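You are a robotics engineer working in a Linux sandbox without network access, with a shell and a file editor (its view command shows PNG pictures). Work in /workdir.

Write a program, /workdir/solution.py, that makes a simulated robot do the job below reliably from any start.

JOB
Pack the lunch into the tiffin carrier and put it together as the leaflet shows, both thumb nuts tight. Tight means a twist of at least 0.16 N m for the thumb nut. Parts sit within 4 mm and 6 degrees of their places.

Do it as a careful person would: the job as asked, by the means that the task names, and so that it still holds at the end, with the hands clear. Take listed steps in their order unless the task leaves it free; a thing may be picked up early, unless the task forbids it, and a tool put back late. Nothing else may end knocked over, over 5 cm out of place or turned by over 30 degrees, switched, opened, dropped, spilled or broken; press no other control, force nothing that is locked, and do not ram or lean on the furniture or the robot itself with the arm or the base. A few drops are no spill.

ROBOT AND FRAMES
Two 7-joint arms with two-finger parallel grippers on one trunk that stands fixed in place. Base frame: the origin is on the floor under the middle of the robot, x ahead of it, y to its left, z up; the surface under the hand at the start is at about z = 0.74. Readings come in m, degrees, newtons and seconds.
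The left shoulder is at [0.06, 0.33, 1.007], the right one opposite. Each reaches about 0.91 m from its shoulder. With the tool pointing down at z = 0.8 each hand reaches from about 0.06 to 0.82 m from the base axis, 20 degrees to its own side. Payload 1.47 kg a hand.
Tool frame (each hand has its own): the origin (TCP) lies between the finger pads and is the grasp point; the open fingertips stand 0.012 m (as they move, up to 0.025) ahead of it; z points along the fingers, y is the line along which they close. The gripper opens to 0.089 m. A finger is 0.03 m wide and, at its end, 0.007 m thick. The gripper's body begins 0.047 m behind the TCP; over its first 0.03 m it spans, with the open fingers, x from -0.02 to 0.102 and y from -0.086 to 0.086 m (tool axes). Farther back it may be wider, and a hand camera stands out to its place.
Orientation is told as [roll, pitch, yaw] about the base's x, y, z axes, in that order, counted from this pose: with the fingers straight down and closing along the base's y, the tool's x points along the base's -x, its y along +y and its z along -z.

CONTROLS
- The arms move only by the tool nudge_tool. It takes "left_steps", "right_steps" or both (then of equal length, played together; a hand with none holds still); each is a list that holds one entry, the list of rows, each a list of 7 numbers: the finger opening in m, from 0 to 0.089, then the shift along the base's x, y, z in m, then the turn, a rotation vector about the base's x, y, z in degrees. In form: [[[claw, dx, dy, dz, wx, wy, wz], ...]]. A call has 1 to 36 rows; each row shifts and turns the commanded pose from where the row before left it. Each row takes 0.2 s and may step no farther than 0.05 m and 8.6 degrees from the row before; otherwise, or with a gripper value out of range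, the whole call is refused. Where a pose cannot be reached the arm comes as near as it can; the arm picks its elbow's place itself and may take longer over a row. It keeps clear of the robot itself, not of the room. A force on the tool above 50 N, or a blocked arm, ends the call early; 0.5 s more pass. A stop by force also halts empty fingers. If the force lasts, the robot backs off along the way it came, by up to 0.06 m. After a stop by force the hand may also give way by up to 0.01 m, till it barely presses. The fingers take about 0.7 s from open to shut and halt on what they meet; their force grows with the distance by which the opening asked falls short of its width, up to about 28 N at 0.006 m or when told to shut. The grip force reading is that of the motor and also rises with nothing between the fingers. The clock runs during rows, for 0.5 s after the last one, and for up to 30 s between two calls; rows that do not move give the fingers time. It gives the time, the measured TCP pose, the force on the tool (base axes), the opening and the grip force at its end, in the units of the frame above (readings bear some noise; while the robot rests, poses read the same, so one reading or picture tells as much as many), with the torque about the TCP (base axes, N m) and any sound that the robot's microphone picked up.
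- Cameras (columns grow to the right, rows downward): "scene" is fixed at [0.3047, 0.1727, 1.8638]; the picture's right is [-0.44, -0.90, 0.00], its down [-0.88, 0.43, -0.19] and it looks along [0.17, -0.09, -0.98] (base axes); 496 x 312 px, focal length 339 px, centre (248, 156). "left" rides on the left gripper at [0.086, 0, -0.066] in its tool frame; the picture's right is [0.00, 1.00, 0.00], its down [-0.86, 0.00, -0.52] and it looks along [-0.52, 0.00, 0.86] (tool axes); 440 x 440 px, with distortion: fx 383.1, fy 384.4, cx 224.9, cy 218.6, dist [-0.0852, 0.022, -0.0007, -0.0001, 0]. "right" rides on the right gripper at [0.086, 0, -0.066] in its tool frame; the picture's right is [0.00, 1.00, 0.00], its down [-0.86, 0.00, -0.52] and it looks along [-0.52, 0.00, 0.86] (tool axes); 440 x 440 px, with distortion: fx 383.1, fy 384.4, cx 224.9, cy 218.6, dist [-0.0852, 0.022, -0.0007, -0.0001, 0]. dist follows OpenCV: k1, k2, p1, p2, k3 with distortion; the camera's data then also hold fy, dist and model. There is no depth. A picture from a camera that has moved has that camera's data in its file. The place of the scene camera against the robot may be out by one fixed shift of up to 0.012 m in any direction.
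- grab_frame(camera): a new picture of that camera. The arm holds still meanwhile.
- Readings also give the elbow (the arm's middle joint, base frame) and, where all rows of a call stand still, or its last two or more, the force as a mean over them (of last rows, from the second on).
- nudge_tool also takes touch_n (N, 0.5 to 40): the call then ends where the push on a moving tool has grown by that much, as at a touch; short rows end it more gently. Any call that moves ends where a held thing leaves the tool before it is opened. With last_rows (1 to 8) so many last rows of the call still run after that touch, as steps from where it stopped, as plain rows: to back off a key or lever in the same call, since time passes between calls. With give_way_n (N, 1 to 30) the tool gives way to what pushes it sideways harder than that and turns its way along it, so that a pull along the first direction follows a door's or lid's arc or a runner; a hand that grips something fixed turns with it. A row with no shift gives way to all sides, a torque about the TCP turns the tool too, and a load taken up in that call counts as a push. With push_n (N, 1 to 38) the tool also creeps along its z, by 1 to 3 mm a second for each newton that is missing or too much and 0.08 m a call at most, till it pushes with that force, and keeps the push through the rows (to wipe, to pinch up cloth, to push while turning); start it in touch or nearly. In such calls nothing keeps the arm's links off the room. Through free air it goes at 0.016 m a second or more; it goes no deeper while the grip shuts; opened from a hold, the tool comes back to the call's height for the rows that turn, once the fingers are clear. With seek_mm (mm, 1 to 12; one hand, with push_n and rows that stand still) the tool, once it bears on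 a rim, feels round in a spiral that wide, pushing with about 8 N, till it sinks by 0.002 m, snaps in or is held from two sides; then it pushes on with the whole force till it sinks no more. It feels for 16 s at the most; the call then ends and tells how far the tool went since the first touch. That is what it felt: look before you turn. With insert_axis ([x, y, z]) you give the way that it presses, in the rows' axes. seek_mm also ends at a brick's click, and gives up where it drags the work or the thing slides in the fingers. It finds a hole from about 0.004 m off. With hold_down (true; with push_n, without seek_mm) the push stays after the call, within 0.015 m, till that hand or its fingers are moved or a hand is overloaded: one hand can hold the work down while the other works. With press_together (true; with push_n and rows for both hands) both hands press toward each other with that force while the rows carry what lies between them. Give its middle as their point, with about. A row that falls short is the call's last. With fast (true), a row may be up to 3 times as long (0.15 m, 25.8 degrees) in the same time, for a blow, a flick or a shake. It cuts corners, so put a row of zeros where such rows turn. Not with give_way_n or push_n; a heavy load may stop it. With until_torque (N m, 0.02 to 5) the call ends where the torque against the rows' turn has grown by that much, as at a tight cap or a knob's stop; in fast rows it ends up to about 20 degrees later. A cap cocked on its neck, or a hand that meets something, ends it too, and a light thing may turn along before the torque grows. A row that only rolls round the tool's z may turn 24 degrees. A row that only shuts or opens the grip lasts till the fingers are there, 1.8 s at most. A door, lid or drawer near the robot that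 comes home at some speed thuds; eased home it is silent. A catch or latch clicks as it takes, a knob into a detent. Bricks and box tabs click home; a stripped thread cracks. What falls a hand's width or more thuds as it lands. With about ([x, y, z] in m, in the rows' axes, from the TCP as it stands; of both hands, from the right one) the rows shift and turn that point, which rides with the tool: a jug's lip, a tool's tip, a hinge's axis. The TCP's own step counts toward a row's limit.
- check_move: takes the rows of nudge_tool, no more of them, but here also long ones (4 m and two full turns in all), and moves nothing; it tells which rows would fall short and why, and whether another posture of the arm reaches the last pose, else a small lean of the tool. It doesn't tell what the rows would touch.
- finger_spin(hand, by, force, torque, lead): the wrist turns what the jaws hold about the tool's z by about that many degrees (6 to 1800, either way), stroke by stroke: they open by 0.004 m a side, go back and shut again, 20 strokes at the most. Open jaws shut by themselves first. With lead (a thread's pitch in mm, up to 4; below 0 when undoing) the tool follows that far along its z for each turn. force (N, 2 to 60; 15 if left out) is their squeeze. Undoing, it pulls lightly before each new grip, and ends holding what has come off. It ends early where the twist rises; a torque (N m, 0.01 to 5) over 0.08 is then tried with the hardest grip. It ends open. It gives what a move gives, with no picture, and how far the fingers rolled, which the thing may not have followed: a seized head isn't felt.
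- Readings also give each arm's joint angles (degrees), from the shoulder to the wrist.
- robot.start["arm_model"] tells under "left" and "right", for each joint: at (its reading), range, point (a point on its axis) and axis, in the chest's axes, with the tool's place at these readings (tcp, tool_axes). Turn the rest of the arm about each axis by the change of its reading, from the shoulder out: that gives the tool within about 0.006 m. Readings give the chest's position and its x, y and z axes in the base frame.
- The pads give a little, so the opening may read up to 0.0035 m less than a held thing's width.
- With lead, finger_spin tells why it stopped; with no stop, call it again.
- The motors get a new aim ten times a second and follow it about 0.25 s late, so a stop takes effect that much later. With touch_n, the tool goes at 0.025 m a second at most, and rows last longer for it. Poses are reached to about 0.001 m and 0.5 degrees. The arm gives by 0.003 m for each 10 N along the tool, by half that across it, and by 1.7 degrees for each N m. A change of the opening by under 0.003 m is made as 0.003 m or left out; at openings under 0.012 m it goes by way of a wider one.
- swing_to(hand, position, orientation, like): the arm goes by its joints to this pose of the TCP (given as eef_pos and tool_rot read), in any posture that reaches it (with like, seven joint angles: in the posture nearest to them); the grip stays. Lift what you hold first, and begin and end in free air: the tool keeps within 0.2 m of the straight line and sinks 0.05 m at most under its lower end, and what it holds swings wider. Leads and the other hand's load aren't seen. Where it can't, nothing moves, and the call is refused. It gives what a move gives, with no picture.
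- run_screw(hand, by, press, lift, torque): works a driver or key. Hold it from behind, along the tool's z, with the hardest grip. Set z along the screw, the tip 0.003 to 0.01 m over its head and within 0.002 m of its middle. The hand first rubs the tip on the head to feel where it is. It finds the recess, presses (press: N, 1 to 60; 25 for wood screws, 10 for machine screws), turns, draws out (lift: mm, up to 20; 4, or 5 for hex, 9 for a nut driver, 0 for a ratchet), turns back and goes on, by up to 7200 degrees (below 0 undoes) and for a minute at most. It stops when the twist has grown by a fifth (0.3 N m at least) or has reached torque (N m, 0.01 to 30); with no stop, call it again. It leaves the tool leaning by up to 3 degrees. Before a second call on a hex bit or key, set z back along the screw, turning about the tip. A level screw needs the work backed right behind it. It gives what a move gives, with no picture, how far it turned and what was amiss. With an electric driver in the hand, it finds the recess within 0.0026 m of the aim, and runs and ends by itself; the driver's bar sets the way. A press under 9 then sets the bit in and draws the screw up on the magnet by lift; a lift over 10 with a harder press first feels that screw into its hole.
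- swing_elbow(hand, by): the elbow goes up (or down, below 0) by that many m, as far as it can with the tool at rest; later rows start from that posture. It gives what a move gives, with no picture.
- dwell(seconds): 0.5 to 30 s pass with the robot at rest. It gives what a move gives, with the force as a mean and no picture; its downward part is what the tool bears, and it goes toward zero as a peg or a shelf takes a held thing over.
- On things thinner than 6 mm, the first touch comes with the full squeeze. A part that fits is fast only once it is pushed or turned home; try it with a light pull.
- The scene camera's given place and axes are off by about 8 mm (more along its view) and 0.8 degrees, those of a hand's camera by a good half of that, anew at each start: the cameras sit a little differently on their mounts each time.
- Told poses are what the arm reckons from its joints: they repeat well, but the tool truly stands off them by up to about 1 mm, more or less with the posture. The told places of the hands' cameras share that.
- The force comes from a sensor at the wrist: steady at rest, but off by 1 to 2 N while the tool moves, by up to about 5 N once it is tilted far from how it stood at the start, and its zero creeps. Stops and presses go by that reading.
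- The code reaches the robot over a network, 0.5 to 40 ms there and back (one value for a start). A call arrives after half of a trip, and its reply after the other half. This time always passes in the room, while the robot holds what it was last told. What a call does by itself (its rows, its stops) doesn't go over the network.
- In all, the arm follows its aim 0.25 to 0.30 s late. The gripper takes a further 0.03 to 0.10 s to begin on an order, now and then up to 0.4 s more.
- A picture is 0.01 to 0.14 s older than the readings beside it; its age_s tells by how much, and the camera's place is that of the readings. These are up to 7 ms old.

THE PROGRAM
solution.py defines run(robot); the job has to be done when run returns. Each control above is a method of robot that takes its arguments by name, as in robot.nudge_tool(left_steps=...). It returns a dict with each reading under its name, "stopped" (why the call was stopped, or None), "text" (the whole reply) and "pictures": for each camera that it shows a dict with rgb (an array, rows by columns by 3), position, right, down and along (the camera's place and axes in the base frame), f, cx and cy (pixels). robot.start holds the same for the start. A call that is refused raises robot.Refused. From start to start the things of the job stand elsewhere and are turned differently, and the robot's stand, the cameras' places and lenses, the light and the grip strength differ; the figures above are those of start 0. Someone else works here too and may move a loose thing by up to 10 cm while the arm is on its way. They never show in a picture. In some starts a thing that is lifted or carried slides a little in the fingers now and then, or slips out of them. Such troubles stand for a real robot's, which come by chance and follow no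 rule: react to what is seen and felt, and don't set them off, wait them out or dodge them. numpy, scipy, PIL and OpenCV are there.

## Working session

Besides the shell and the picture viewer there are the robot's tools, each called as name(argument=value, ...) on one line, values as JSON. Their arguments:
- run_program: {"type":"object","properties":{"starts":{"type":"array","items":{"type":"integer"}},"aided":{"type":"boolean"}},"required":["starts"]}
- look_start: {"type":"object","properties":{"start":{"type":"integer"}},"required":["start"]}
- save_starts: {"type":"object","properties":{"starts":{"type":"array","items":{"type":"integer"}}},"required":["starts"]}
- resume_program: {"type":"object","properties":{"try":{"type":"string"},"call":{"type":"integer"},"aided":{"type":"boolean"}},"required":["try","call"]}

Start 0 reads:
time_s: 0.0
left_eef_pos: [0.4114, 0.2121, 1.0385]
left_tool_rot: [0.0, -0.1, 0.0]
left_ft_force: [0.0, 0.0, 0.0]
left_moment: [0.0, 0.0, 0.0]
left_finger_gap: 0.0888
left_grip_force: 0.0
left_joint angles: [37.8, -22.1, -16.2, 126.1, -6.2, 75.2, -155.6]
left_elbow: [0.0191, 0.3809, 1.297]
right_eef_pos: [0.5393, -0.2388, 0.9994]
right_tool_rot: [0.0, 0.0, 0.0]
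right_ft_force: [0.0, 0.0, 0.0]
right_moment: [0.0, 0.0, 0.0]
right_finger_gap: 0.0888
right_grip_force: 0.0
right_joint angles: [-67.2, 29.5, 92.4, 107.3, -30.5, 76.2, -146.4]
right_elbow: [0.1639, -0.441, 1.2631]
chest position: [0.0001, 0.0001, 1.0069]
chest axes: [[1.0, 0.0004, 0.0], [-0.0004, 1.0, 0.0], [0.0, 0.0, 1.0]]
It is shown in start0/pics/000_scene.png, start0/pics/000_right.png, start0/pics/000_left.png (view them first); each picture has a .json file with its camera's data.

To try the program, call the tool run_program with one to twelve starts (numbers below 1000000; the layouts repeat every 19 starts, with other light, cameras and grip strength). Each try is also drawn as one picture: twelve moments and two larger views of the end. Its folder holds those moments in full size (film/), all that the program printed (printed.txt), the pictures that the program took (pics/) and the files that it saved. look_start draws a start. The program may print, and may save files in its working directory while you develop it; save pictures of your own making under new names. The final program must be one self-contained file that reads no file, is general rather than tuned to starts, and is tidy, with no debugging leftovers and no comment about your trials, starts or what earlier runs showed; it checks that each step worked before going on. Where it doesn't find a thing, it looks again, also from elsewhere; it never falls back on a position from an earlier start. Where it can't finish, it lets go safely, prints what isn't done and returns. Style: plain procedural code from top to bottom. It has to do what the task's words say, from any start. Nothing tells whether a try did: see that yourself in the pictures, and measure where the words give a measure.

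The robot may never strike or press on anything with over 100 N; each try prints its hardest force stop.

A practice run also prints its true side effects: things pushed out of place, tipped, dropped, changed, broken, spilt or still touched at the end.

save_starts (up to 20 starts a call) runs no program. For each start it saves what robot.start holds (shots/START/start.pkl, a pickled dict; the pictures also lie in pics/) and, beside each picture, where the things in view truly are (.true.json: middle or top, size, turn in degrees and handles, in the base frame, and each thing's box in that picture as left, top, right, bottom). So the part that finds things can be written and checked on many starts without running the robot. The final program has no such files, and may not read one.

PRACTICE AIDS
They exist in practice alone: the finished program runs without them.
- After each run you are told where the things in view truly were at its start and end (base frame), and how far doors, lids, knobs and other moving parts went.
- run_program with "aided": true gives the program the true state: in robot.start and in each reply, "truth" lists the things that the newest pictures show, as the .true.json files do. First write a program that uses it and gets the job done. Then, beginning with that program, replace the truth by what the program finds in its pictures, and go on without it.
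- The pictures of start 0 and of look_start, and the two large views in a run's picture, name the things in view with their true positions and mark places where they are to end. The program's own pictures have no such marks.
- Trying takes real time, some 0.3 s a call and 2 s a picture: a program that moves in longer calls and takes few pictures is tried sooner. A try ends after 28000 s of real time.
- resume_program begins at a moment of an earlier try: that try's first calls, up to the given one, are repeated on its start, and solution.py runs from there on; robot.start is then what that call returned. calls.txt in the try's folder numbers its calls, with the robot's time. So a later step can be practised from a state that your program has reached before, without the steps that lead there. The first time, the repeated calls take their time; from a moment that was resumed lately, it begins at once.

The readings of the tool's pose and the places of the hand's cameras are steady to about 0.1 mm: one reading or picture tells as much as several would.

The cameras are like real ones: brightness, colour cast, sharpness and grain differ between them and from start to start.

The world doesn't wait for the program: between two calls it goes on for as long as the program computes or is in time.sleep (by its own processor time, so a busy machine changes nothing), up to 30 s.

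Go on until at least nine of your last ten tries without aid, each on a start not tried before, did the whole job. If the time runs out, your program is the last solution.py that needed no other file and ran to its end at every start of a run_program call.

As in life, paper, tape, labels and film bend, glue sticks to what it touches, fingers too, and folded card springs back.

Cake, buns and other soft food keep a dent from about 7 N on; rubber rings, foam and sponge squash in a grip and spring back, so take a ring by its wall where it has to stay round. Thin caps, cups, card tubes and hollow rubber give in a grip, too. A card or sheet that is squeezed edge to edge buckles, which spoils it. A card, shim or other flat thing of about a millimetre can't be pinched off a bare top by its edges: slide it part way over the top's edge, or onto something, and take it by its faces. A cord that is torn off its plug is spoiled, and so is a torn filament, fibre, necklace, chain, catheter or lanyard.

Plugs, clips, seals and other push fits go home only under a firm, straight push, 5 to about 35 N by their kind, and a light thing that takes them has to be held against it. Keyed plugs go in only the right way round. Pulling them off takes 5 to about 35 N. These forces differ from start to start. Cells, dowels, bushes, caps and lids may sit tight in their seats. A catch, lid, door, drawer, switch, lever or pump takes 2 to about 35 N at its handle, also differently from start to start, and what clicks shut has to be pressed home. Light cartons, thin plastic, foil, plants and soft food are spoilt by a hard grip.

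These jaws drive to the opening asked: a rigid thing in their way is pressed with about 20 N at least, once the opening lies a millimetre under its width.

```bash
cd /workdir; ls -laR . | head -50; cat start0/pics/*.json; nproc; free -g
```

```text
.:
total 16
drwxr-xr-x  4 agent agent 4096 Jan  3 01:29 .
drwxr-xr-x 22 root  root  4096 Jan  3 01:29 ..
drwxr-xr-x  2 agent agent 4096 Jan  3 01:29 pics
drwxr-xr-x  3 agent agent 4096 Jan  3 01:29 start0

./pics:
total 8
drwxr-xr-x 2 agent agent 4096 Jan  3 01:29 .
drwxr-xr-x 4 agent agent 4096 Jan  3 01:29 ..

./start0:
total 12
drwxr-xr-x 3 agent agent 4096 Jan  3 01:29 .
drwxr-xr-x 4 agent agent 4096 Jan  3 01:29 ..
drwxr-xr-x 2 agent agent 4096 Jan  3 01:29 pics

./start0/pics:
total 796
drwxr-xr-x 2 agent agent   4096 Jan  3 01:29 .
drwxr-xr-x 3 agent agent   4096 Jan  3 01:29 ..
-rw-r--r-- 1 agent agent    271 Jan  1  1970 000_left.json
-rw-r--r-- 1 agent agent 251026 Jan  1  1970 000_left.png
-rw-r--r-- 1 agent agent    272 Jan  1  1970 000_right.json
-rw-r--r-- 1 agent agent 267646 Jan  1  1970 000_right.png
-rw-r--r-- 1 agent agent    198 Jan  1  1970 000_scene.json
-rw-r--r-- 1 agent agent 266926 Jan  1  1970 000_scene.png
{"position": [0.3248, 0.212, 1.1044], "right": [0.0004, 1.0, 0.0], "down": [0.8556, -0.0003, 0.5175], "along": [0.5175, -0.0002, -0.8556], "f": 383.1, "cx": 224.9, "cy": 218.6, "fy": 384.4, "dist": [-0.0852, 0.022, -0.0007, -0.0001, 0], "model": "radial", "age_s": 0.036}{"position": [0.4519, -0.2396, 1.0654], "right": [0.0, 1.0, 0.0005], "down": [0.8567, -0.0003, 0.5158], "along": [0.5158, 0.0004, -0.8567], "f": 383.1, "cx": 224.9, "cy": 218.6, "fy": 384.4, "dist": [-0.0852, 0.022, -0.0007, -0.0001, 0], "model": "radial", "age_s": 0.055}{"position": [0.3047, 0.1727, 1.8638], "right": [-0.4421, -0.8969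, 0.0], "down": [-0.8798, 0.4337, -0.1945], "along": [0.1745, -0.086, -0.9809], "f": 339.0, "cx": 248.0, "cy": 156.0, "age_s": 0.083}2
               total        used        free      shared  buff/cache   available
Mem:               3           0           3           0           0           3
Swap:              0           0           0
```

View /workdir/start0/pics/000_scene.png

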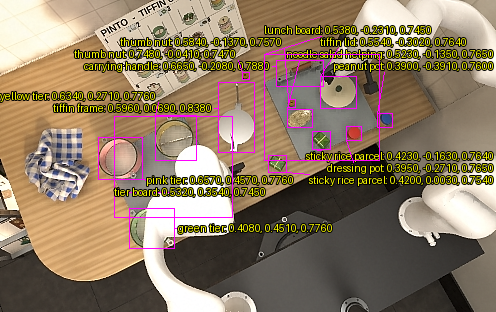

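View /workdir/start0/pics/000_right.png

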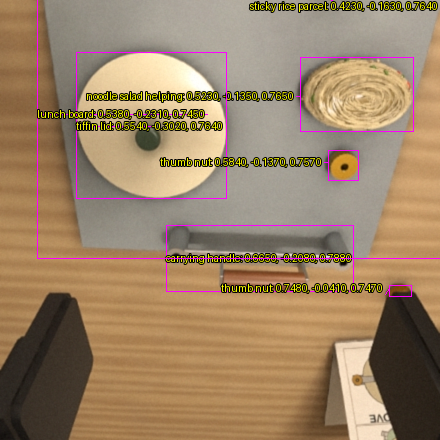

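View /workdir/start0/pics/000_left.png

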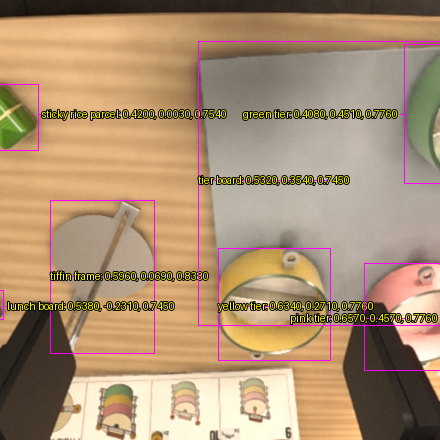

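save_starts(starts=[0,1,2,3,4,5,6,7,8,9,10,11,12,13,14,15,16,17,18])

```text
shots/0: start.pkl, pics/000_scene.true.json, pics/000_right.true.json, pics/000_left.true.json
shots/1: start.pkl, pics/000_scene.true.json, pics/000_right.true.json, pics/000_left.true.json
shots/2: start.pkl, pics/000_scene.true.json, pics/000_right.true.json, pics/000_left.true.json
shots/3: start.pkl, pics/000_scene.true.json, pics/000_right.true.json, pics/000_left.true.json
shots/4: start.pkl, pics/000_scene.true.json, pics/000_right.true.json, pics/000_left.true.json
shots/5: start.pkl, pics/000_scene.true.json, pics/000_right.true.json, pics/000_left.true.json
shots/6: start.pkl, pics/000_scene.true.json, pics/000_right.true.json, pics/000_left.true.json
shots/7: start.pkl, pics/000_scene.true.json, pics/000_right.true.json, pics/000_left.true.json
shots/8: start.pkl, pics/000_scene.true.json, pics/000_right.true.json, pics/000_left.true.json
shots/9: start.pkl, pics/000_scene.true.json, pics/000_right.true.json, pics/000_left.true.json
shots/10: start.pkl, pics/000_scene.true.json, pics/000_right.true.json, pics/000_left.true.json
shots/11: start.pkl, pics/000_scene.true.json, pics/000_right.true.json, pics/000_left.true.json
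shots/12: start.pkl, pics/000_scene.true.json, pics/000_right.true.json, pics/000_left.true.json
shots/13: start.pkl, pics/000_scene.true.json, pics/000_right.true.json, pics/000_left.true.json
shots/14: start.pkl, pics/000_scene.true.json, pics/000_right.true.json, pics/000_left.true.json
shots/15: start.pkl, pics/000_scene.true.json, pics/000_right.true.json, pics/000_left.true.json
shots/16: start.pkl, pics/000_scene.true.json, pics/000_right.true.json, pics/000_left.true.json
shots/17: start.pkl, pics/000_scene.true.json, pics/000_right.true.json, pics/000_left.true.json
shots/18: start.pkl, pics/000_scene.true.json, pics/000_right.true.json, pics/000_left.true.json
```

```bash
cd /workdir; ls shots/0/pics; cat shots/0/pics/000_scene.true.json; python3 -c "
import pickle
d=pickle.load(open('shots/0/start.pkl','rb'))
for k,v in d.items():
    if k=='pictures': print({a:list(b) for a,b in v.items()})
    else: print(k,':',v)
"; python3 -V; pip list 2>/dev/null
```

```text
000_left.json
000_left.png
000_left.true.json
000_right.json
000_right.png
000_right.true.json
000_scene.json
000_scene.png
000_scene.true.json
{"time_s": 0.0, "things": [{"name": "tiffin frame", "centre": [0.596, 0.069, 0.838], "size": [0.172, 0.124, 0.197], "yaw": -32.0, "tilt": 0, "foot_top_z": [0.74, 0.936], "box": [218, 82, 254, 152]}, {"name": "green tier", "centre": [0.408, 0.451, 0.776], "size": [0.172, 0.126, 0.052], "yaw": -153.0, "tilt": 0, "foot_top_z": [0.75, 0.802], "box": [129, 208, 174, 248]}, {"name": "yellow tier", "centre": [0.634, 0.271, 0.776], "size": [0.172, 0.126, 0.052], "yaw": -11.0, "tilt": 0, "foot_top_z": [0.75, 0.802], "box": [155, 115, 196, 160]}, {"name": "pink tier", "centre": [0.657, 0.457, 0.776], "size": [0.172, 0.126, 0.052], "yaw": 14.0, "tilt": 0, "foot_top_z":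 [0.75, 0.802], "box": [98, 137, 142, 179]}, {"name": "sticky rice parcel", "centre": [0.423, -0.163, 0.764], "size": [0.038, 0.052, 0.028], "yaw": 107.0, "tilt": 0, "foot_top_z": [0.75, 0.778], "box": [312, 131, 330, 149]}, {"name": "dressing pot", "centre": [0.395, -0.271, 0.765], "size": [0.042, 0.042, 0.031], "yaw": -109.0, "tilt": 0, "foot_top_z": [0.75, 0.781], "box": [346, 126, 361, 140]}, {"name": "sticky rice parcel", "centre": [0.42, 0.003, 0.754], "size": [0.038, 0.052, 0.028], "yaw": 122.0, "tilt": 0, "foot_top_z": [0.74, 0.768], "box": [268, 155, 286, 172]}, {"name": "peanut pot", "centre": [0.39, -0.391, 0.76], "size": [0.042, 0.042, 0.031], "yaw": 72.0, "tilt": 19, "foot_top_z": [0.738, 0.783], "box": [377, 113, 392, 127]}, {"name": "noodle salad helping", "centre": [0.523, -0.135, 0.765], "size": [0.088, 0.053, 0.03], "yaw": 87.0, "tilt": 0, "foot_top_z": [0.75, 0.78], "box": [287, 109, 312, 127]}, {"name": "tiffin lid", "centre": [0.554, -0.302, 0.764], "size": [0.125, 0.125, 0.029], "yaw": 87.0, "tilt": 0, "foot_top_z": [0.75, 0.779], "box": [320, 76, 356, 108]}, {"name": "carrying handle", "centre": [0.665, -0.208, 0.788], "size": [0.172, 0.018, 0.076], "yaw": 87.0, "tilt": 0, "foot_top_z": [0.75, 0.826], "box": [276, 60, 323, 86]}, {"name": "thumb nut", "centre": [0.748, -0.041, 0.747], "size": [0.024, 0.024, 0.014], "yaw": 174.0, "tilt": 0, "foot_top_z": [0.74, 0.754], "box": [242, 72, 249, 79]}, {"name": "thumb nut", "centre": [0.584, -0.137, 0.757], "size": [0.024, 0.024, 0.014], "yaw": 162.0, "tilt": 0, "foot_top_z": [0.75, 0.764], "box": [288, 99, 295, 107]}, {"name": "lunch board", "centre": [0.538, -0.231, 0.745], "size": [0.3, 0.3, 0.01], "yaw": -93.0, "tilt": 0, "foot_top_z": [0.74, 0.75], "box": [264, 54, 379, 160]}, {"name": "tier board", "centre":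 [0.532, 0.354, 0.745], "size": [0.3, 0.34, 0.01], "yaw": -86.0, "tilt": 0, "foot_top_z": [0.74, 0.75], "box": [114, 116, 232, 217]}]}stopped : None
text : time_s: 0.0
left_eef_pos: [0.4114, 0.2121, 1.0385]
left_tool_rot: [0.0, -0.1, 0.0]
left_ft_force: [0.0, 0.0, 0.0]
left_moment: [0.0, 0.0, 0.0]
left_finger_gap: 0.0888
left_grip_force: 0.0
left_joint angles: [37.8, -22.1, -16.2, 126.1, -6.2, 75.2, -155.6]
left_elbow: [0.0191, 0.3809, 1.297]
right_eef_pos: [0.5393, -0.2388, 0.9994]
right_tool_rot: [0.0, 0.0, 0.0]
right_ft_force: [0.0, 0.0, 0.0]
right_moment: [0.0, 0.0, 0.0]
right_finger_gap: 0.0888
right_grip_force: 0.0
right_joint angles: [-67.2, 29.5, 92.4, 107.3, -30.5, 76.2, -146.4]
right_elbow: [0.1639, -0.441, 1.2631]
chest position: [0.0001, 0.0001, 1.0069]
chest axes: [[1.0, 0.0004, 0.0], [-0.0004, 1.0, 0.0], [0.0, 0.0, 1.0]]
time_s : 0.0
left_eef_pos : [0.4114, 0.2121, 1.0385]
left_tool_rot : [0.0, -0.1, 0.0]
left_ft_force : [0.0, 0.0, 0.0]
left_moment : [0.0, 0.0, 0.0]
left_finger_gap : 0.0888
left_grip_force : 0.0
left_joint angles : [37.8, -22.1, -16.2, 126.1, -6.2, 75.2, -155.6]
left_elbow : [0.0191, 0.3809, 1.297]
right_eef_pos : [0.5393, -0.2388, 0.9994]
right_tool_rot : [0.0, 0.0, 0.0]
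right_ft_force : [0.0, 0.0, 0.0]
right_moment : [0.0, 0.0, 0.0]
right_finger_gap : 0.0888
right_grip_force : 0.0
right_joint angles : [-67.2, 29.5, 92.4, 107.3, -30.5, 76.2, -146.4]
right_elbow : [0.1639, -0.441, 1.2631]
chest position : [0.0001, 0.0001, 1.0069]
chest axes : [[1.0, 0.0004, 0.0], [-0.0004, 1.0, 0.0], [0.0, 0.0, 1.0]]
{'scene': ['position', 'right', 'down', 'along', 'f', 'cx', 'cy', 'age_s', 'rgb'], 'right': ['position', 'right', 'down', 'along', 'f', 'cx', 'cy', 'fy', 'dist', 'model', 'age_s', 'rgb'], 'left': ['position', 'right', 'down', 'along', 'f', 'cx', 'cy', 'fy', 'dist', 'model', 'age_s', 'rgb']}
arm_model : {'left': {'at': [37.84, -22.11, -16.18, 126.06, -6.25, 75.23, -155.61], 'range': [[-175.0, 175.0], [-116.0, 118.0], [-175.0, 175.0], [-3.0, 181.0], [-175.0, 175.0], [-95.0, 178.0], [-175.0, 175.0]], 'point': [[0.06, 0.33, 0.0], [0.06, 0.33, 0.0], [-0.0271, 0.3977, 0.2715], [0.0188, 0.3806, 0.2904], [0.3418, 0.2434, 0.2783], [0.3418, 0.2434, 0.2783], [0.4112, 0.212, 0.1814]], 'axis': [[0.0, 0.0, -1.0], [0.6134, 0.7897, 0.0], [0.2973, -0.2309, -0.9265], [0.3852, 0.9168, -0.1049], [-0.8812, 0.3992, 0.2532], [0.4127, 0.9108, 0.0004], [-0.0019, 0.0004, 1.0]], 'slides': [False, False, False, False, False, False, False], 'tcp': [0.4115, 0.212, 0.0316], 'tool_axes': [[-1.0, -0.0002, -0.0019], [-0.0002, 1.0, -0.0004], [0.0019, -0.0004, -1.0]]}, 'right': {'at': [-67.17, 29.55, 92.41, 107.26, -30.49, 76.2, -146.43], 'range': [[-175.0, 175.0], [-116.0, 118.0], [-175.0, 175.0], [-3.0, 181.0], [-175.0, 175.0], [-95.0, 178.0], [-175.0, 175.0]], 'point': [[0.06, -0.33, 0.0], [0.06, -0.33, 0.0], [0.1161, -0.4632, 0.2549], [0.1637, -0.4411, 0.256], [0.4758, -0.281, 0.2392], [0.4758, -0.281, 0.2392], [0.5391, -0.2389, 0.1422]], 'axis': [[0.0, 0.0, 1.0], [0.9217,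 0.388, 0.0], [0.1914, -0.4545, 0.8699], [-0.376, 0.7847, 0.4927], [0.809, 0.5373, -0.2383], [-0.5532, 0.833, -0.0001], [0.0002, 0.0001, -1.0]], 'slides': [False, False, False, False, False, False, False], 'tcp': [0.5391, -0.2389, -0.0076], 'tool_axes': [[-1.0, -0.0004, -0.0002], [-0.0004, 1.0, 0.0001], [0.0002, 0.0001, -1.0]]}}
Python 3.13.15
```

```bash
cd /workdir; mkdir -p v; python3 -c "
from PIL import Image
im=Image.open('shots/0/pics/000_scene.png').resize((1488,936),Image.LANCZOS); im.save('v/s0.png')
W=Image.new('RGB',(496*4,312*5))
for i in range(19):
    W.paste(Image.open(f'shots/{i}/pics/000_scene.png'),((i%4)*496,(i//4)*312))
W.save('v/all.png')
"
```

```text
(no output)
```

View /workdir/v/s0.png

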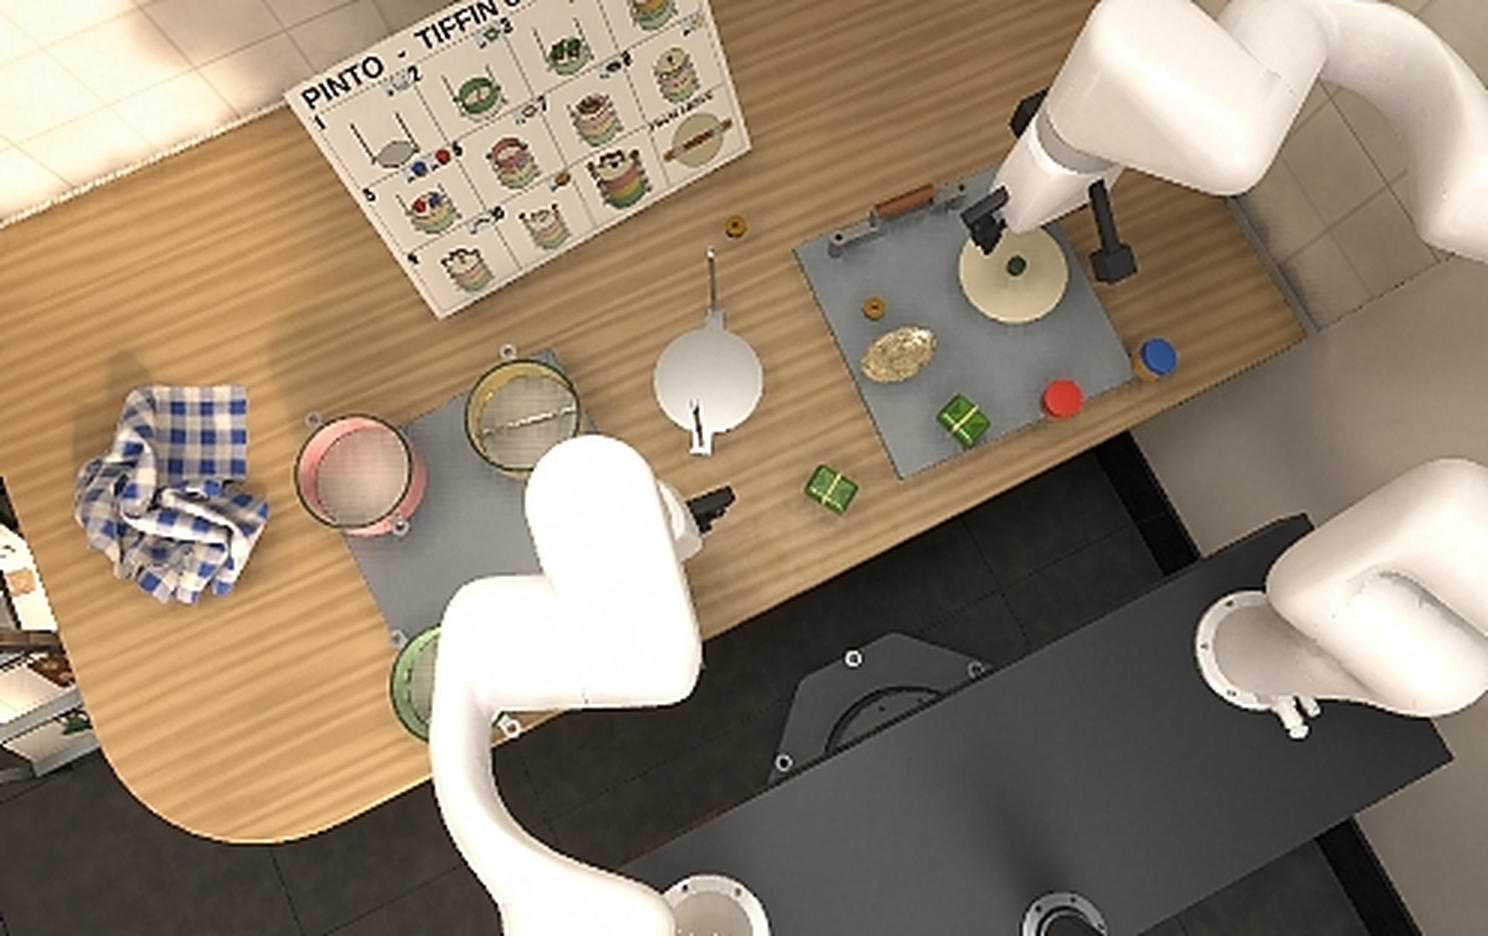

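View /workdir/v/all.png

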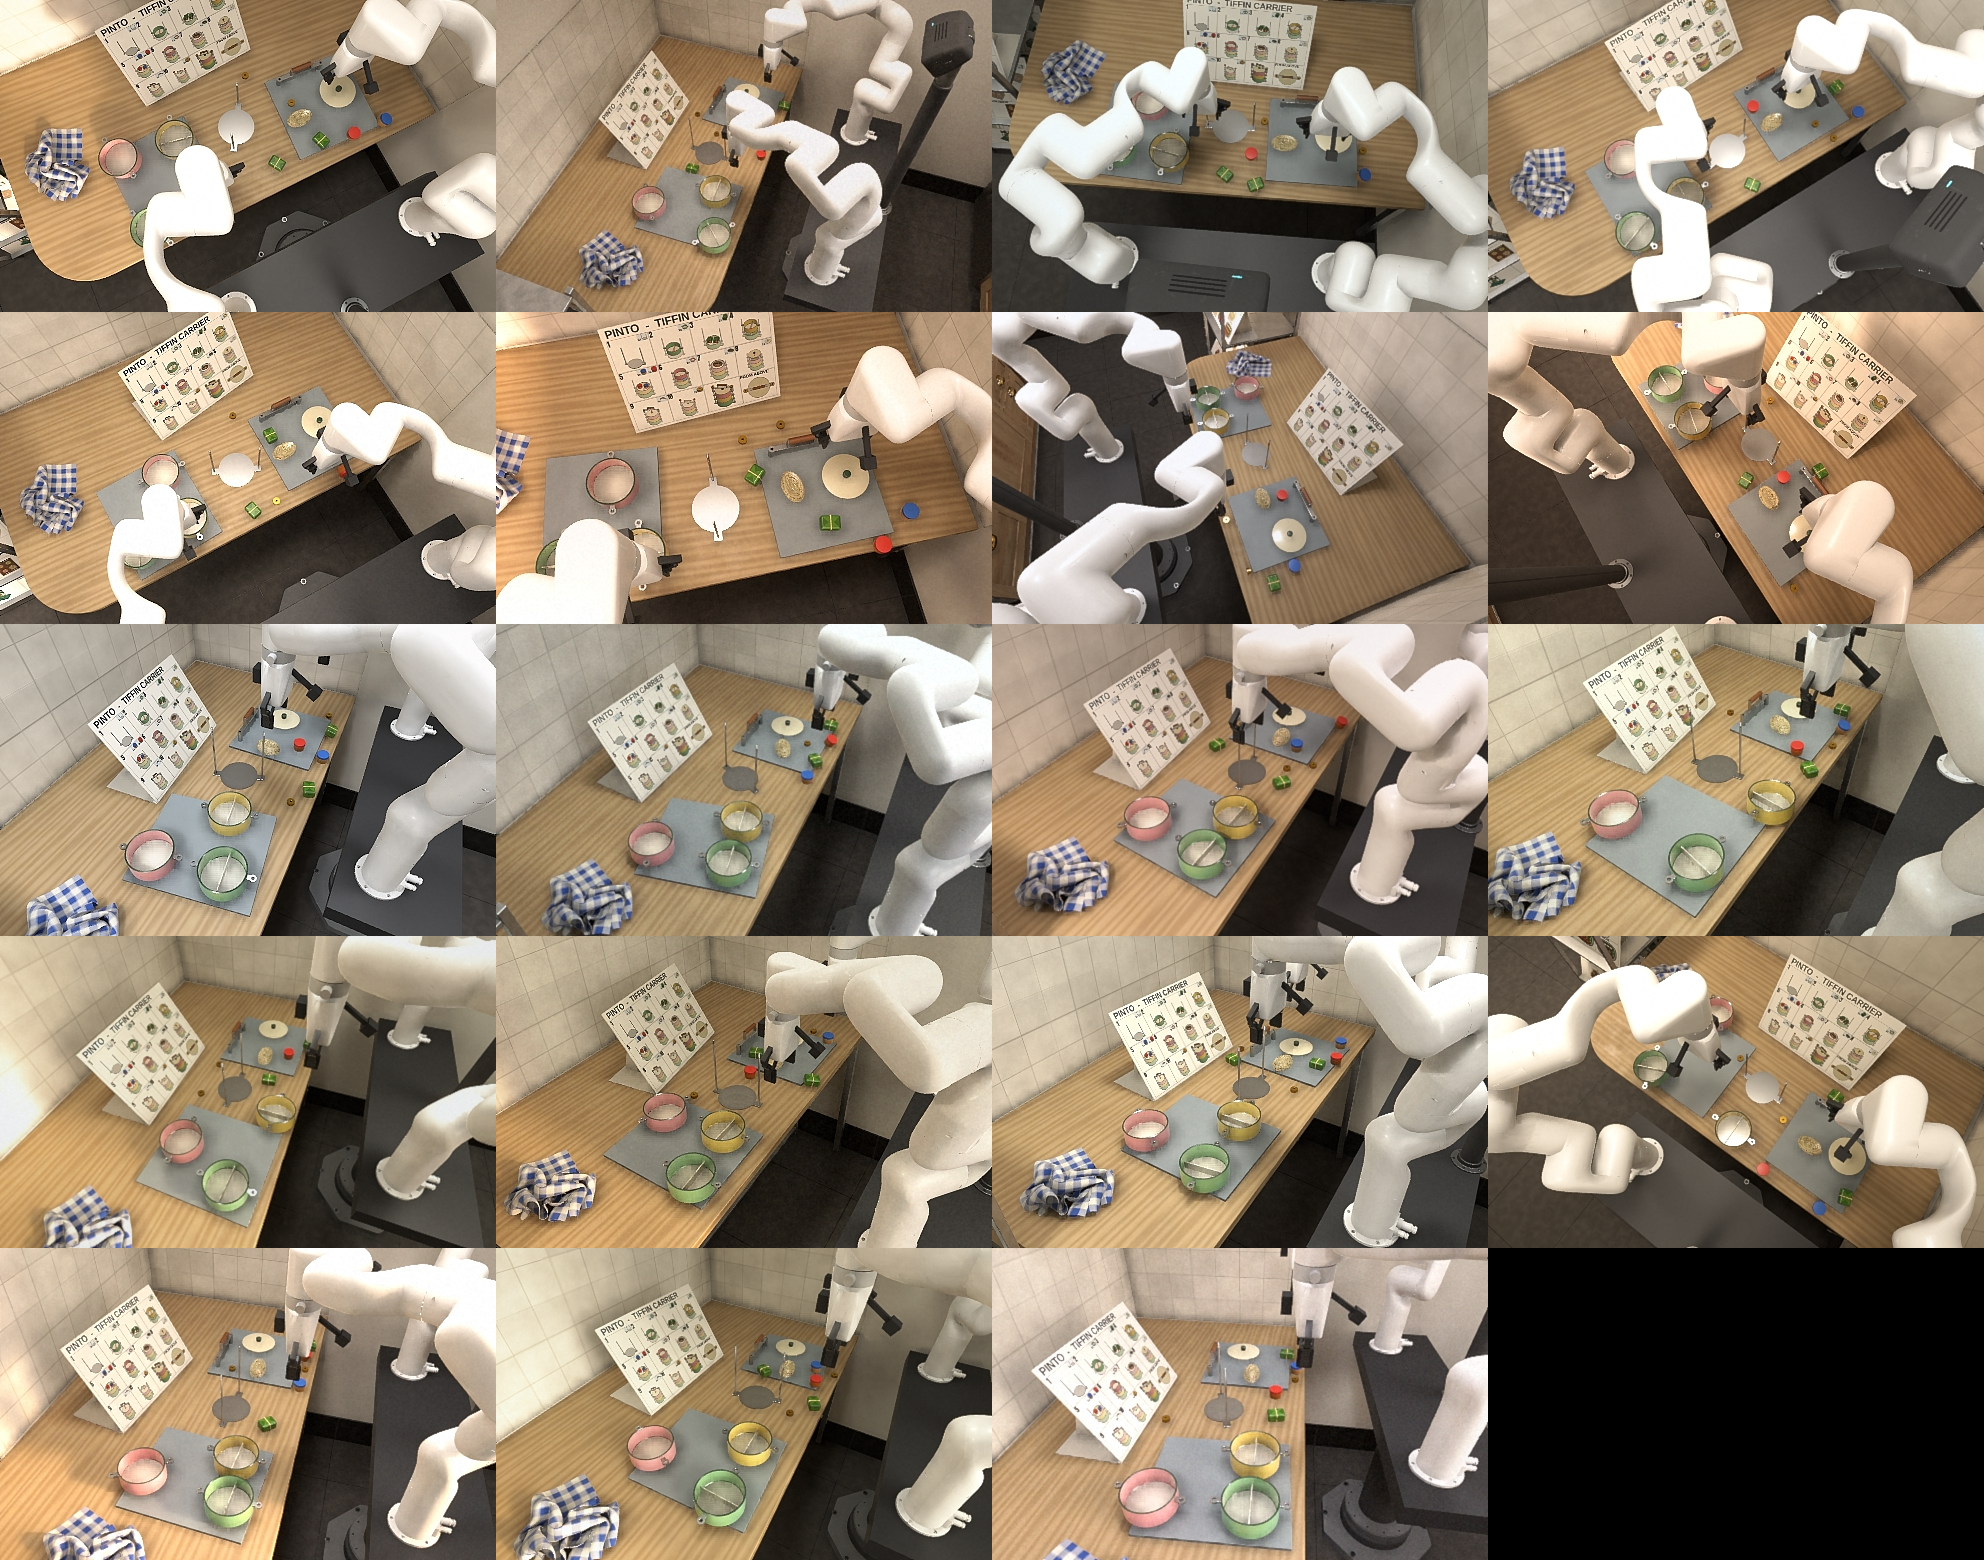

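```bash
cd /workdir; python3 -c "
import json,pickle
for i in range(19):
    T={}
    for c in ['scene','left','right']:
        for t in json.load(open(f'shots/{i}/pics/000_{c}.true.json'))['things']:
            T[(t['name'],tuple(t['centre']))]=t
    d=pickle.load(open(f'shots/{i}/start.pkl','rb'))
    print('==',i,d['left_eef_pos'],d['left_tool_rot'],d['right_eef_pos'],d['right_tool_rot'],d['chest position'])
    print('; '.join(f\"{k[0].replace('sticky rice ','').replace(' salad helping','').replace('tiffin ','').replace('carrying ','').replace('thumb ','').replace(' tier','').replace(' pot','')} {t['centre'][0]:.3f},{t['centre'][1]:.3f},{t['foot_top_z'][0]:.3f} y{t['yaw']:.0f}\"+(f\" T{t['tilt']}\" if t['tilt'] else '') for k,t in sorted(T.items())))
"; python3 -c "
import numpy,scipy,cv2,PIL;print(numpy.__version__,scipy.__version__,cv2.__version__,PIL.__version__)
import importlib
for m in ['matplotlib','torch','sklearn','skimage','mujoco','numba']:
    print(m, importlib.util.find_spec(m) is not None)"
```

```text
== 0 [0.4114, 0.2121, 1.0385] [0.0, -0.1, 0.0] [0.5393, -0.2388, 0.9994] [0.0, 0.0, 0.0] [0.0001, 0.0001, 1.0069]
handle 0.665,-0.208,0.750 y87; dressing 0.395,-0.271,0.750 y-109; green 0.408,0.451,0.750 y-153; lunch board 0.538,-0.231,0.740 y-93; noodle 0.523,-0.135,0.750 y87; peanut 0.390,-0.391,0.738 y72 T19; pink 0.657,0.457,0.750 y14; parcel 0.420,0.003,0.740 y122; parcel 0.423,-0.163,0.750 y107; nut 0.584,-0.137,0.750 y162; nut 0.748,-0.041,0.740 y174; tier board 0.532,0.354,0.740 y-86; frame 0.596,0.069,0.740 y-32; lid 0.554,-0.302,0.750 y87; yellow 0.634,0.271,0.750 y-11
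== 1 [0.4426, 0.1355, 1.0197] [0.0, 0.0, 0.0] [0.4578, -0.3078, 1.014] [-0.2, -0.4, 0.4] [-0.0, -0.0001, 1.0071]
handle 0.706,-0.308,0.750 y86; dressing 0.417,-0.074,0.740 y-129; green 0.466,0.349,0.750 y-133; lunch board 0.579,-0.331,0.740 y-94; noodle 0.528,-0.198,0.750 y-142; peanut 0.643,-0.301,0.750 y178; pink 0.754,0.304,0.750 y-54; parcel 0.404,-0.378,0.738 y-80 T14; parcel 0.665,0.089,0.740 y-88 T21; nut 0.641,-0.126,0.740 y77; nut 0.767,-0.207,0.740 y43; tier board 0.607,0.250,0.740 y-88; frame 0.634,-0.022,0.740 y176; lid 0.595,-0.402,0.750 y86; yellow 0.529,0.171,0.750 y-178
== 2 [0.453, 0.0951, 0.989] [0.0, 0.0, 0.1] [0.3908, -0.2477, 1.0491] [-0.1, 0.0, 0.1] [-0.0001, -0.0001, 1.007]
handle 0.615,-0.230,0.750 y90; dressing 0.423,-0.057,0.740 y-12; green 0.407,0.385,0.750 y177; lunch board 0.490,-0.260,0.740 y-90; noodle 0.470,-0.165,0.750 y90; peanut 0.377,-0.425,0.739 y-178 T20; pink 0.582,0.298,0.750 y87; parcel 0.321,-0.078,0.740 y-155; parcel 0.348,0.024,0.740 y145; nut 0.467,-0.430,0.740 y-23; nut 0.550,-0.095,0.740 y106; tier board 0.483,0.303,0.740 y-93; frame 0.525,0.020,0.740 y-90; leaflet 0.787,-0.016,0.740 y-92; lid 0.510,-0.330,0.750 y90; yellow 0.402,0.211,0.750 y-12
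== 3 [0.3894, 0.2498, 1.0959] [0.0, 0.0, 0.0] [0.3819, -0.0874, 1.092] [0.1, 0.0, 0.0] [-0.0, -0.0001, 1.0068]
handle 0.565,-0.130,0.750 y90; dressing 0.500,-0.038,0.750 y138; green 0.326,0.511,0.750 y-159; lunch board 0.440,-0.160,0.740 y-90; noodle 0.420,-0.065,0.750 y90; peanut 0.293,-0.344,0.740 y97; pink 0.562,0.433,0.750 y111; parcel 0.267,0.111,0.740 y126; parcel 0.414,-0.335,0.740 y6 T11; nut 0.261,-0.220,0.740 y165; nut 0.336,-0.192,0.750 y68; tier board 0.440,0.416,0.740 y-89; frame 0.416,0.119,0.740 y-79; lid 0.469,-0.208,0.750 y1; yellow 0.343,0.323,0.750 y-90
== 4 [0.4843, 0.3589, 1.0189] [0.0, 0.0, 0.1] [0.4559, -0.0812, 1.0381] [0.0, 0.0, 0.0] [0.0001, 0.0, 1.0069]
handle 0.765,-0.130,0.750 y90; dressing 0.462,-0.209,0.730 y-87 T82; green 0.541,0.513,0.750 y-111; lunch board 0.640,-0.160,0.740 y-90; noodle 0.620,-0.065,0.750 y90; peanut 0.613,-0.344,0.740 y-136; pink 0.737,0.346,0.750 y86; parcel 0.486,0.130,0.740 y-77; parcel 0.692,-0.049,0.750 y89; nut 0.478,0.045,0.740 y-87; nut 0.830,0.029,0.740 y123; tier board 0.632,0.412,0.740 y-86; frame 0.642,0.112,0.740 y-113; lid 0.660,-0.230,0.750 y90; yellow 0.557,0.330,0.750 y-176
== 5 [0.4023, 0.2289, 1.0521] [0.0, 0.0, 0.1] [0.6094, -0.2265, 0.989] [0.0, 0.0, 0.0] [0.0001, -0.0001, 1.007]
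handle 0.691,-0.173,0.750 y91; dressing 0.393,-0.315,0.740 y-138; green 0.498,0.458,0.750 y-6; lunch board 0.566,-0.205,0.740 y-89; noodle 0.586,-0.130,0.750 y11; peanut 0.461,-0.410,0.740 y-53; pink 0.681,0.326,0.750 y176; parcel 0.472,-0.199,0.750 y168; parcel 0.636,-0.040,0.740 y-138 T13; nut 0.747,-0.029,0.740 y176; nut 0.771,-0.142,0.740 y62; tier board 0.617,0.368,0.740 y-95; frame 0.573,0.078,0.740 y-5; lid 0.588,-0.275,0.750 y91; yellow 0.485,0.275,0.750 y177
== 6 [0.4242, 0.1849, 1.0193] [0.0, 0.0, 0.1] [0.4348, -0.1575, 0.9962] [0.0, 0.0, 0.1] [0.0, -0.0002, 1.0071]
handle 0.765,-0.180,0.750 y90; dressing 0.694,-0.131,0.750 y109; green 0.558,0.462,0.750 y179; lunch board 0.640,-0.210,0.740 y-90; noodle 0.620,-0.115,0.750 y90; peanut 0.630,-0.385,0.740 y-99; pink 0.761,0.470,0.750 y154; parcel 0.466,0.094,0.740 y152; parcel 0.543,-0.412,0.740 y-5; nut 0.458,-0.148,0.740 y-156; nut 0.477,-0.349,0.737 y88 T90; tier board 0.636,0.383,0.740 y-91; frame 0.673,0.101,0.740 y-78; lid 0.660,-0.280,0.750 y90; yellow 0.554,0.308,0.750 y179
== 7 [0.4418, 0.139, 1.0477] [0.0, 0.0, 0.1] [0.4121, -0.2103, 1.0686] [0.0, 0.0, 0.1] [0.0001, -0.0, 1.0071]
handle 0.565,-0.130,0.750 y90; dressing 0.497,-0.037,0.750 y150; green 0.351,0.474,0.750 y180; lunch board 0.440,-0.160,0.740 y-90; noodle 0.420,-0.065,0.750 y90; peanut 0.618,-0.217,0.740 y-71; pink 0.531,0.395,0.750 y90; parcel 0.391,0.026,0.740 y115; parcel 0.617,-0.087,0.740 y176; nut 0.324,-0.336,0.740 y106; nut 0.634,0.225,0.740 y141; tier board 0.431,0.396,0.740 y-90; frame 0.504,0.110,0.740 y-88; leaflet 0.792,0.117,0.740 y-82; lid 0.460,-0.230,0.750 y90; yellow 0.355,0.298,0.750 y166
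== 8 [0.4299, 0.1718, 1.0388] [0.0, 0.0, 0.1] [0.3747, -0.114, 1.0814] [0.0, 0.0, 0.0] [-0.0, 0.0001, 1.007]
handle 0.615,-0.080,0.750 y90; dressing 0.404,-0.048,0.750 y-19; green 0.422,0.504,0.750 y-171; lunch board 0.490,-0.110,0.740 y-90; noodle 0.501,0.005,0.750 y175; peanut 0.313,-0.032,0.740 y-179; pink 0.615,0.534,0.750 y-168; parcel 0.313,0.129,0.740 y21; parcel 0.322,-0.182,0.740 y5 T19; nut 0.349,0.197,0.740 y-176; nut 0.357,-0.286,0.740 y29; tier board 0.513,0.439,0.740 y-81; frame 0.545,0.155,0.740 y16; leaflet 0.827,0.162,0.740 y-88; lid 0.510,-0.180,0.750 y90; yellow 0.490,0.331,0.750 y10
== 9 [0.39, 0.0357, 1.096] [0.0, 0.0, 0.1] [0.3775, -0.2672, 1.0861] [0.1, 0.0, 0.0] [-0.0, 0.0, 1.007]
handle 0.715,-0.230,0.750 y90; dressing 0.429,-0.305,0.735 y-118 T25; green 0.508,0.359,0.750 y-167; lunch board 0.590,-0.260,0.740 y-90; noodle 0.570,-0.185,0.750 y-61; peanut 0.440,-0.084,0.740 y-108; pink 0.735,0.397,0.750 y-64; parcel 0.443,-0.172,0.750 y-135; parcel 0.457,-0.398,0.750 y94; nut 0.464,-0.456,0.740 y37; nut 0.502,-0.257,0.750 y180; frame 0.647,0.009,0.740 y156; lid 0.610,-0.330,0.750 y90; yellow 0.544,0.209,0.750 y-167
== 10 [0.4656, 0.2617, 1.022] [0.0, 0.0, 0.0] [0.3886, -0.0494, 1.0867] [-0.1, 0.0, 0.1] [0.0001, 0.0, 1.0067]
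handle 0.665,-0.130,0.750 y90; dressing 0.373,-0.278,0.737 y165 T19; green 0.467,0.492,0.750 y178; lunch board 0.540,-0.160,0.740 y-90; noodle 0.522,-0.084,0.750 y90; peanut 0.454,-0.062,0.750 y73; pink 0.666,0.464,0.750 y-121; parcel 0.421,0.122,0.740 y-39; parcel 0.699,0.056,0.740 y-20; nut 0.371,-0.012,0.740 y-179; nut 0.439,0.044,0.740 y165; tier board 0.544,0.412,0.740 y-92; frame 0.546,0.118,0.740 y-79; lid 0.560,-0.230,0.750 y90; yellow 0.460,0.338,0.750 y178
== 11 [0.3854, 0.0699, 1.0726] [0.0, 0.0, 0.1] [0.4313, -0.2431, 1.0845] [0.0, 0.0, 0.1] [0.0, 0.0, 1.0071]
handle 0.715,-0.230,0.750 y90; dressing 0.496,-0.122,0.750 y166; green 0.491,0.379,0.750 y78; lunch board 0.590,-0.260,0.740 y-90; noodle 0.601,-0.204,0.750 y-25; peanut 0.423,-0.308,0.739 y-177 T19; pink 0.753,0.380,0.750 y64; parcel 0.426,-0.067,0.740 y-126; parcel 0.464,-0.401,0.750 y94; nut 0.416,-0.216,0.740 y147; nut 0.793,-0.192,0.740 y-6; frame 0.662,0.070,0.740 y7; lid 0.600,-0.339,0.750 y178; yellow 0.448,0.122,0.737 y-95 T5
== 12 [0.3614, 0.2891, 1.0957] [0.1, 0.0, 0.1] [0.3828, -0.0843, 1.0563] [0.1, 0.0, -0.1] [0.0, -0.0001, 1.0068]
handle 0.715,-0.080,0.750 y90; dressing 0.485,-0.052,0.750 y104; green 0.504,0.527,0.750 y179; lunch board 0.590,-0.110,0.740 y-90; noodle 0.570,-0.015,0.750 y90; peanut 0.407,-0.235,0.740 y-101; pink 0.682,0.446,0.750 y89; parcel 0.420,-0.143,0.740 y94 T13; parcel 0.519,0.096,0.740 y-81; nut 0.727,0.076,0.740 y-152; nut 0.728,0.235,0.740 y124; tier board 0.582,0.448,0.740 y-91; frame 0.625,0.170,0.740 y-90; lid 0.593,-0.200,0.750 y73; yellow 0.448,0.250,0.737 y-91 T5
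== 13 [0.4347, 0.1584, 1.0028] [0.0, 0.0, 0.1] [0.4298, -0.171, 1.0296] [0.0, 0.0, 0.1] [0.0002, 0.0001, 1.007]
handle 0.765,-0.230,0.750 y90; dressing 0.665,-0.071,0.740 y48; green 0.541,0.409,0.750 y4; lunch board 0.640,-0.260,0.740 y-90; noodle 0.620,-0.165,0.750 y90; peanut 0.524,-0.397,0.750 y0; pink 0.761,0.254,0.750 y72; parcel 0.466,-0.137,0.740 y-57 T11; parcel 0.703,-0.174,0.750 y-70; nut 0.603,-0.442,0.740 y121; nut 0.759,0.120,0.740 y-180; tier board 0.647,0.308,0.740 y-90; frame 0.639,0.050,0.740 y-176; lid 0.660,-0.330,0.750 y90; yellow 0.567,0.231,0.750 y-180
== 14 [0.4179, 0.1973, 1.0825] [-0.1, 0.0, 0.0] [0.5474, -0.2461, 0.9889] [0.0, 0.0, 0.1] [-0.0001, 0.0, 1.007]
handle 0.652,-0.236,0.750 y87; dressing 0.378,-0.274,0.750 y178; green 0.467,0.409,0.750 y-80; lunch board 0.525,-0.261,0.740 y-93; noodle 0.529,-0.156,0.750 y-107; peanut 0.403,-0.389,0.750 y-151; pink 0.688,0.375,0.750 y147; parcel 0.422,-0.211,0.750 y91; parcel 0.697,-0.097,0.740 y-107; nut 0.434,-0.049,0.740 y110; nut 0.717,-0.185,0.740 y-43; tier board 0.550,0.300,0.740 y-90; frame 0.563,0.007,0.740 y-91; leaflet 0.867,0.013,0.740 y-94; lid 0.542,-0.294,0.750 y-91; yellow 0.489,0.206,0.750 y-88
== 15 [0.3764, 0.2688, 1.0961] [0.0, 0.0, -0.1] [0.4429, -0.1355, 1.054] [0.0, 0.0, 0.0] [0.0001, 0.0001, 1.007]
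handle 0.565,-0.130,0.750 y90; dressing 0.258,-0.023,0.740 y9; green 0.320,0.508,0.750 y-157; lunch board 0.440,-0.160,0.740 y-90; noodle 0.416,-0.109,0.750 y-89; peanut 0.262,-0.237,0.740 y-93; pink 0.638,0.450,0.733 y48 T8; parcel 0.339,-0.288,0.750 y107; parcel 0.620,-0.094,0.740 y175; nut 0.441,0.014,0.740 y36; nut 0.544,0.272,0.750 y-55; tier board 0.450,0.400,0.740 y-90; frame 0.502,0.142,0.740 y86; lid 0.460,-0.230,0.750 y90; yellow 0.308,0.134,0.740 y91
== 16 [0.4084, 0.2175, 1.0949] [0.0, 0.0, -0.1] [0.3543, -0.1661, 1.0905] [-0.1, 0.0, 0.0] [-0.0001, 0.0001, 1.0068]
handle 0.724,-0.230,0.750 y89; dressing 0.433,-0.287,0.738 y7 T20; green 0.518,0.406,0.750 y178; lunch board 0.599,-0.258,0.740 y-91; noodle 0.580,-0.163,0.750 y89; peanut 0.424,-0.118,0.740 y-114; pink 0.767,0.376,0.750 y35; parcel 0.424,-0.365,0.740 y-166 T18; parcel 0.490,0.092,0.740 y-47; nut 0.421,-0.220,0.740 y24; nut 0.668,-0.141,0.750 y68; tier board 0.623,0.337,0.740 y-93; frame 0.618,0.042,0.740 y-94; lid 0.618,-0.328,0.750 y89; yellow 0.539,0.265,0.750 y177
== 17 [0.3694, 0.2787, 1.0819] [0.0, 0.0, 0.0] [0.4508, -0.1056, 0.9865] [0.0, 0.0, 0.1] [-0.0002, -0.0002, 1.007]
handle 0.716,-0.098,0.750 y93; dressing 0.450,-0.017,0.750 y-128; green 0.508,0.551,0.750 y-92; lunch board 0.593,-0.135,0.740 y-87; noodle 0.568,-0.041,0.750 y93; peanut 0.475,-0.103,0.750 y-170; pink 0.752,0.509,0.750 y158; parcel 0.420,0.089,0.740 y-149; parcel 0.639,0.012,0.750 y-120; nut 0.402,-0.111,0.740 y-160; nut 0.475,0.166,0.740 y-34; tier board 0.599,0.446,0.740 y-88; frame 0.607,0.140,0.740 y-166; lid 0.617,-0.204,0.750 y93; yellow 0.522,0.366,0.750 y-178
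== 18 [0.4199, 0.3305, 1.0474] [0.1, -0.1, 0.0] [0.4453, -0.1256, 1.0443] [0.0, 0.0, 0.0] [0.0001, 0.0001, 1.007]
handle 0.715,-0.080,0.750 y90; dressing 0.480,0.077,0.740 y-139; green 0.504,0.537,0.750 y-177; lunch board 0.590,-0.110,0.740 y-90; noodle 0.570,-0.015,0.750 y90; peanut 0.416,-0.084,0.740 y91; pink 0.726,0.543,0.750 y173; parcel 0.453,-0.171,0.750 y-93; parcel 0.471,0.192,0.740 y-77; nut 0.418,-0.019,0.740 y-82; nut 0.793,0.250,0.740 y-136; tier board 0.588,0.464,0.740 y-87; frame 0.633,0.171,0.740 y-72; lid 0.623,-0.181,0.750 y96; yellow 0.512,0.383,0.750 y-177
2.3.5 1.16.1 4.12.0 12.3.0
matplotlib False
torch False
sklearn False
skimage False
mujoco True
numba False
```

look_start(start=5)

```text
time_s: 0.0
left_eef_pos: [0.4023, 0.2289, 1.0521]
left_tool_rot: [0.0, 0.0, 0.1]
left_ft_force: [0.0, 0.0, 0.0]
left_moment: [0.0, 0.0, 0.0]
left_finger_gap: 0.0887
left_grip_force: 0.1
left_joint angles: [36.6, -24.9, -16.3, 125.9, -6.9, 78.2, -156.7]
left_elbow: [0.006, 0.3879, 1.2939]
right_eef_pos: [0.6094, -0.2265, 0.989]
right_tool_rot: [0.0, 0.0, 0.0]
right_ft_force: [0.0, 0.0, 0.0]
right_moment: [0.0, 0.0, 0.0]
right_finger_gap: 0.0887
right_grip_force: 0.1
right_joint angles: [-30.3, 23.6, 50.3, 91.7, -18.7, 73.6, -157.1]
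right_elbow: [0.208, -0.37, 1.2622]
chest position: [0.0001, -0.0001, 1.007]
chest axes: [[1.0, 0.0004, 0.0], [-0.0004, 1.0, 0.0], [0.0, 0.0, 1.0]]
pictures: runs/002_start5/pics/000_scene.png, runs/002_start5/pics/000_right.png, runs/002_start5/pics/000_left.png
```

View /workdir/runs/002_start5/pics/000_scene.png

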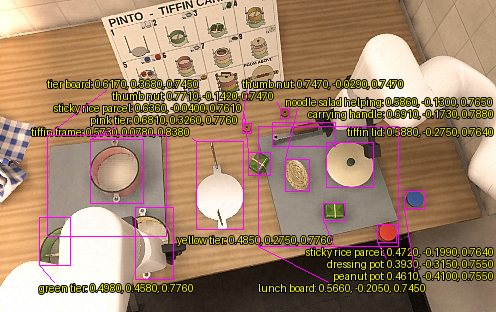

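```bash
cd /workdir; ls -R runs | head; python3 -c "
from PIL import Image
im=Image.open('shots/5/pics/000_scene.png').resize((1984,1248),Image.LANCZOS); im.save('v/s0.png')
import json
for i in (2,7,8,14):
  for t in json.load(open(f'shots/{i}/pics/000_scene.true.json'))['things']:
    if t['name']=='leaflet': print(t)
"
```

```text
runs:
002_start5

runs/002_start5:
pics

runs/002_start5/pics:
000_left.json
000_left.png
000_right.json
```

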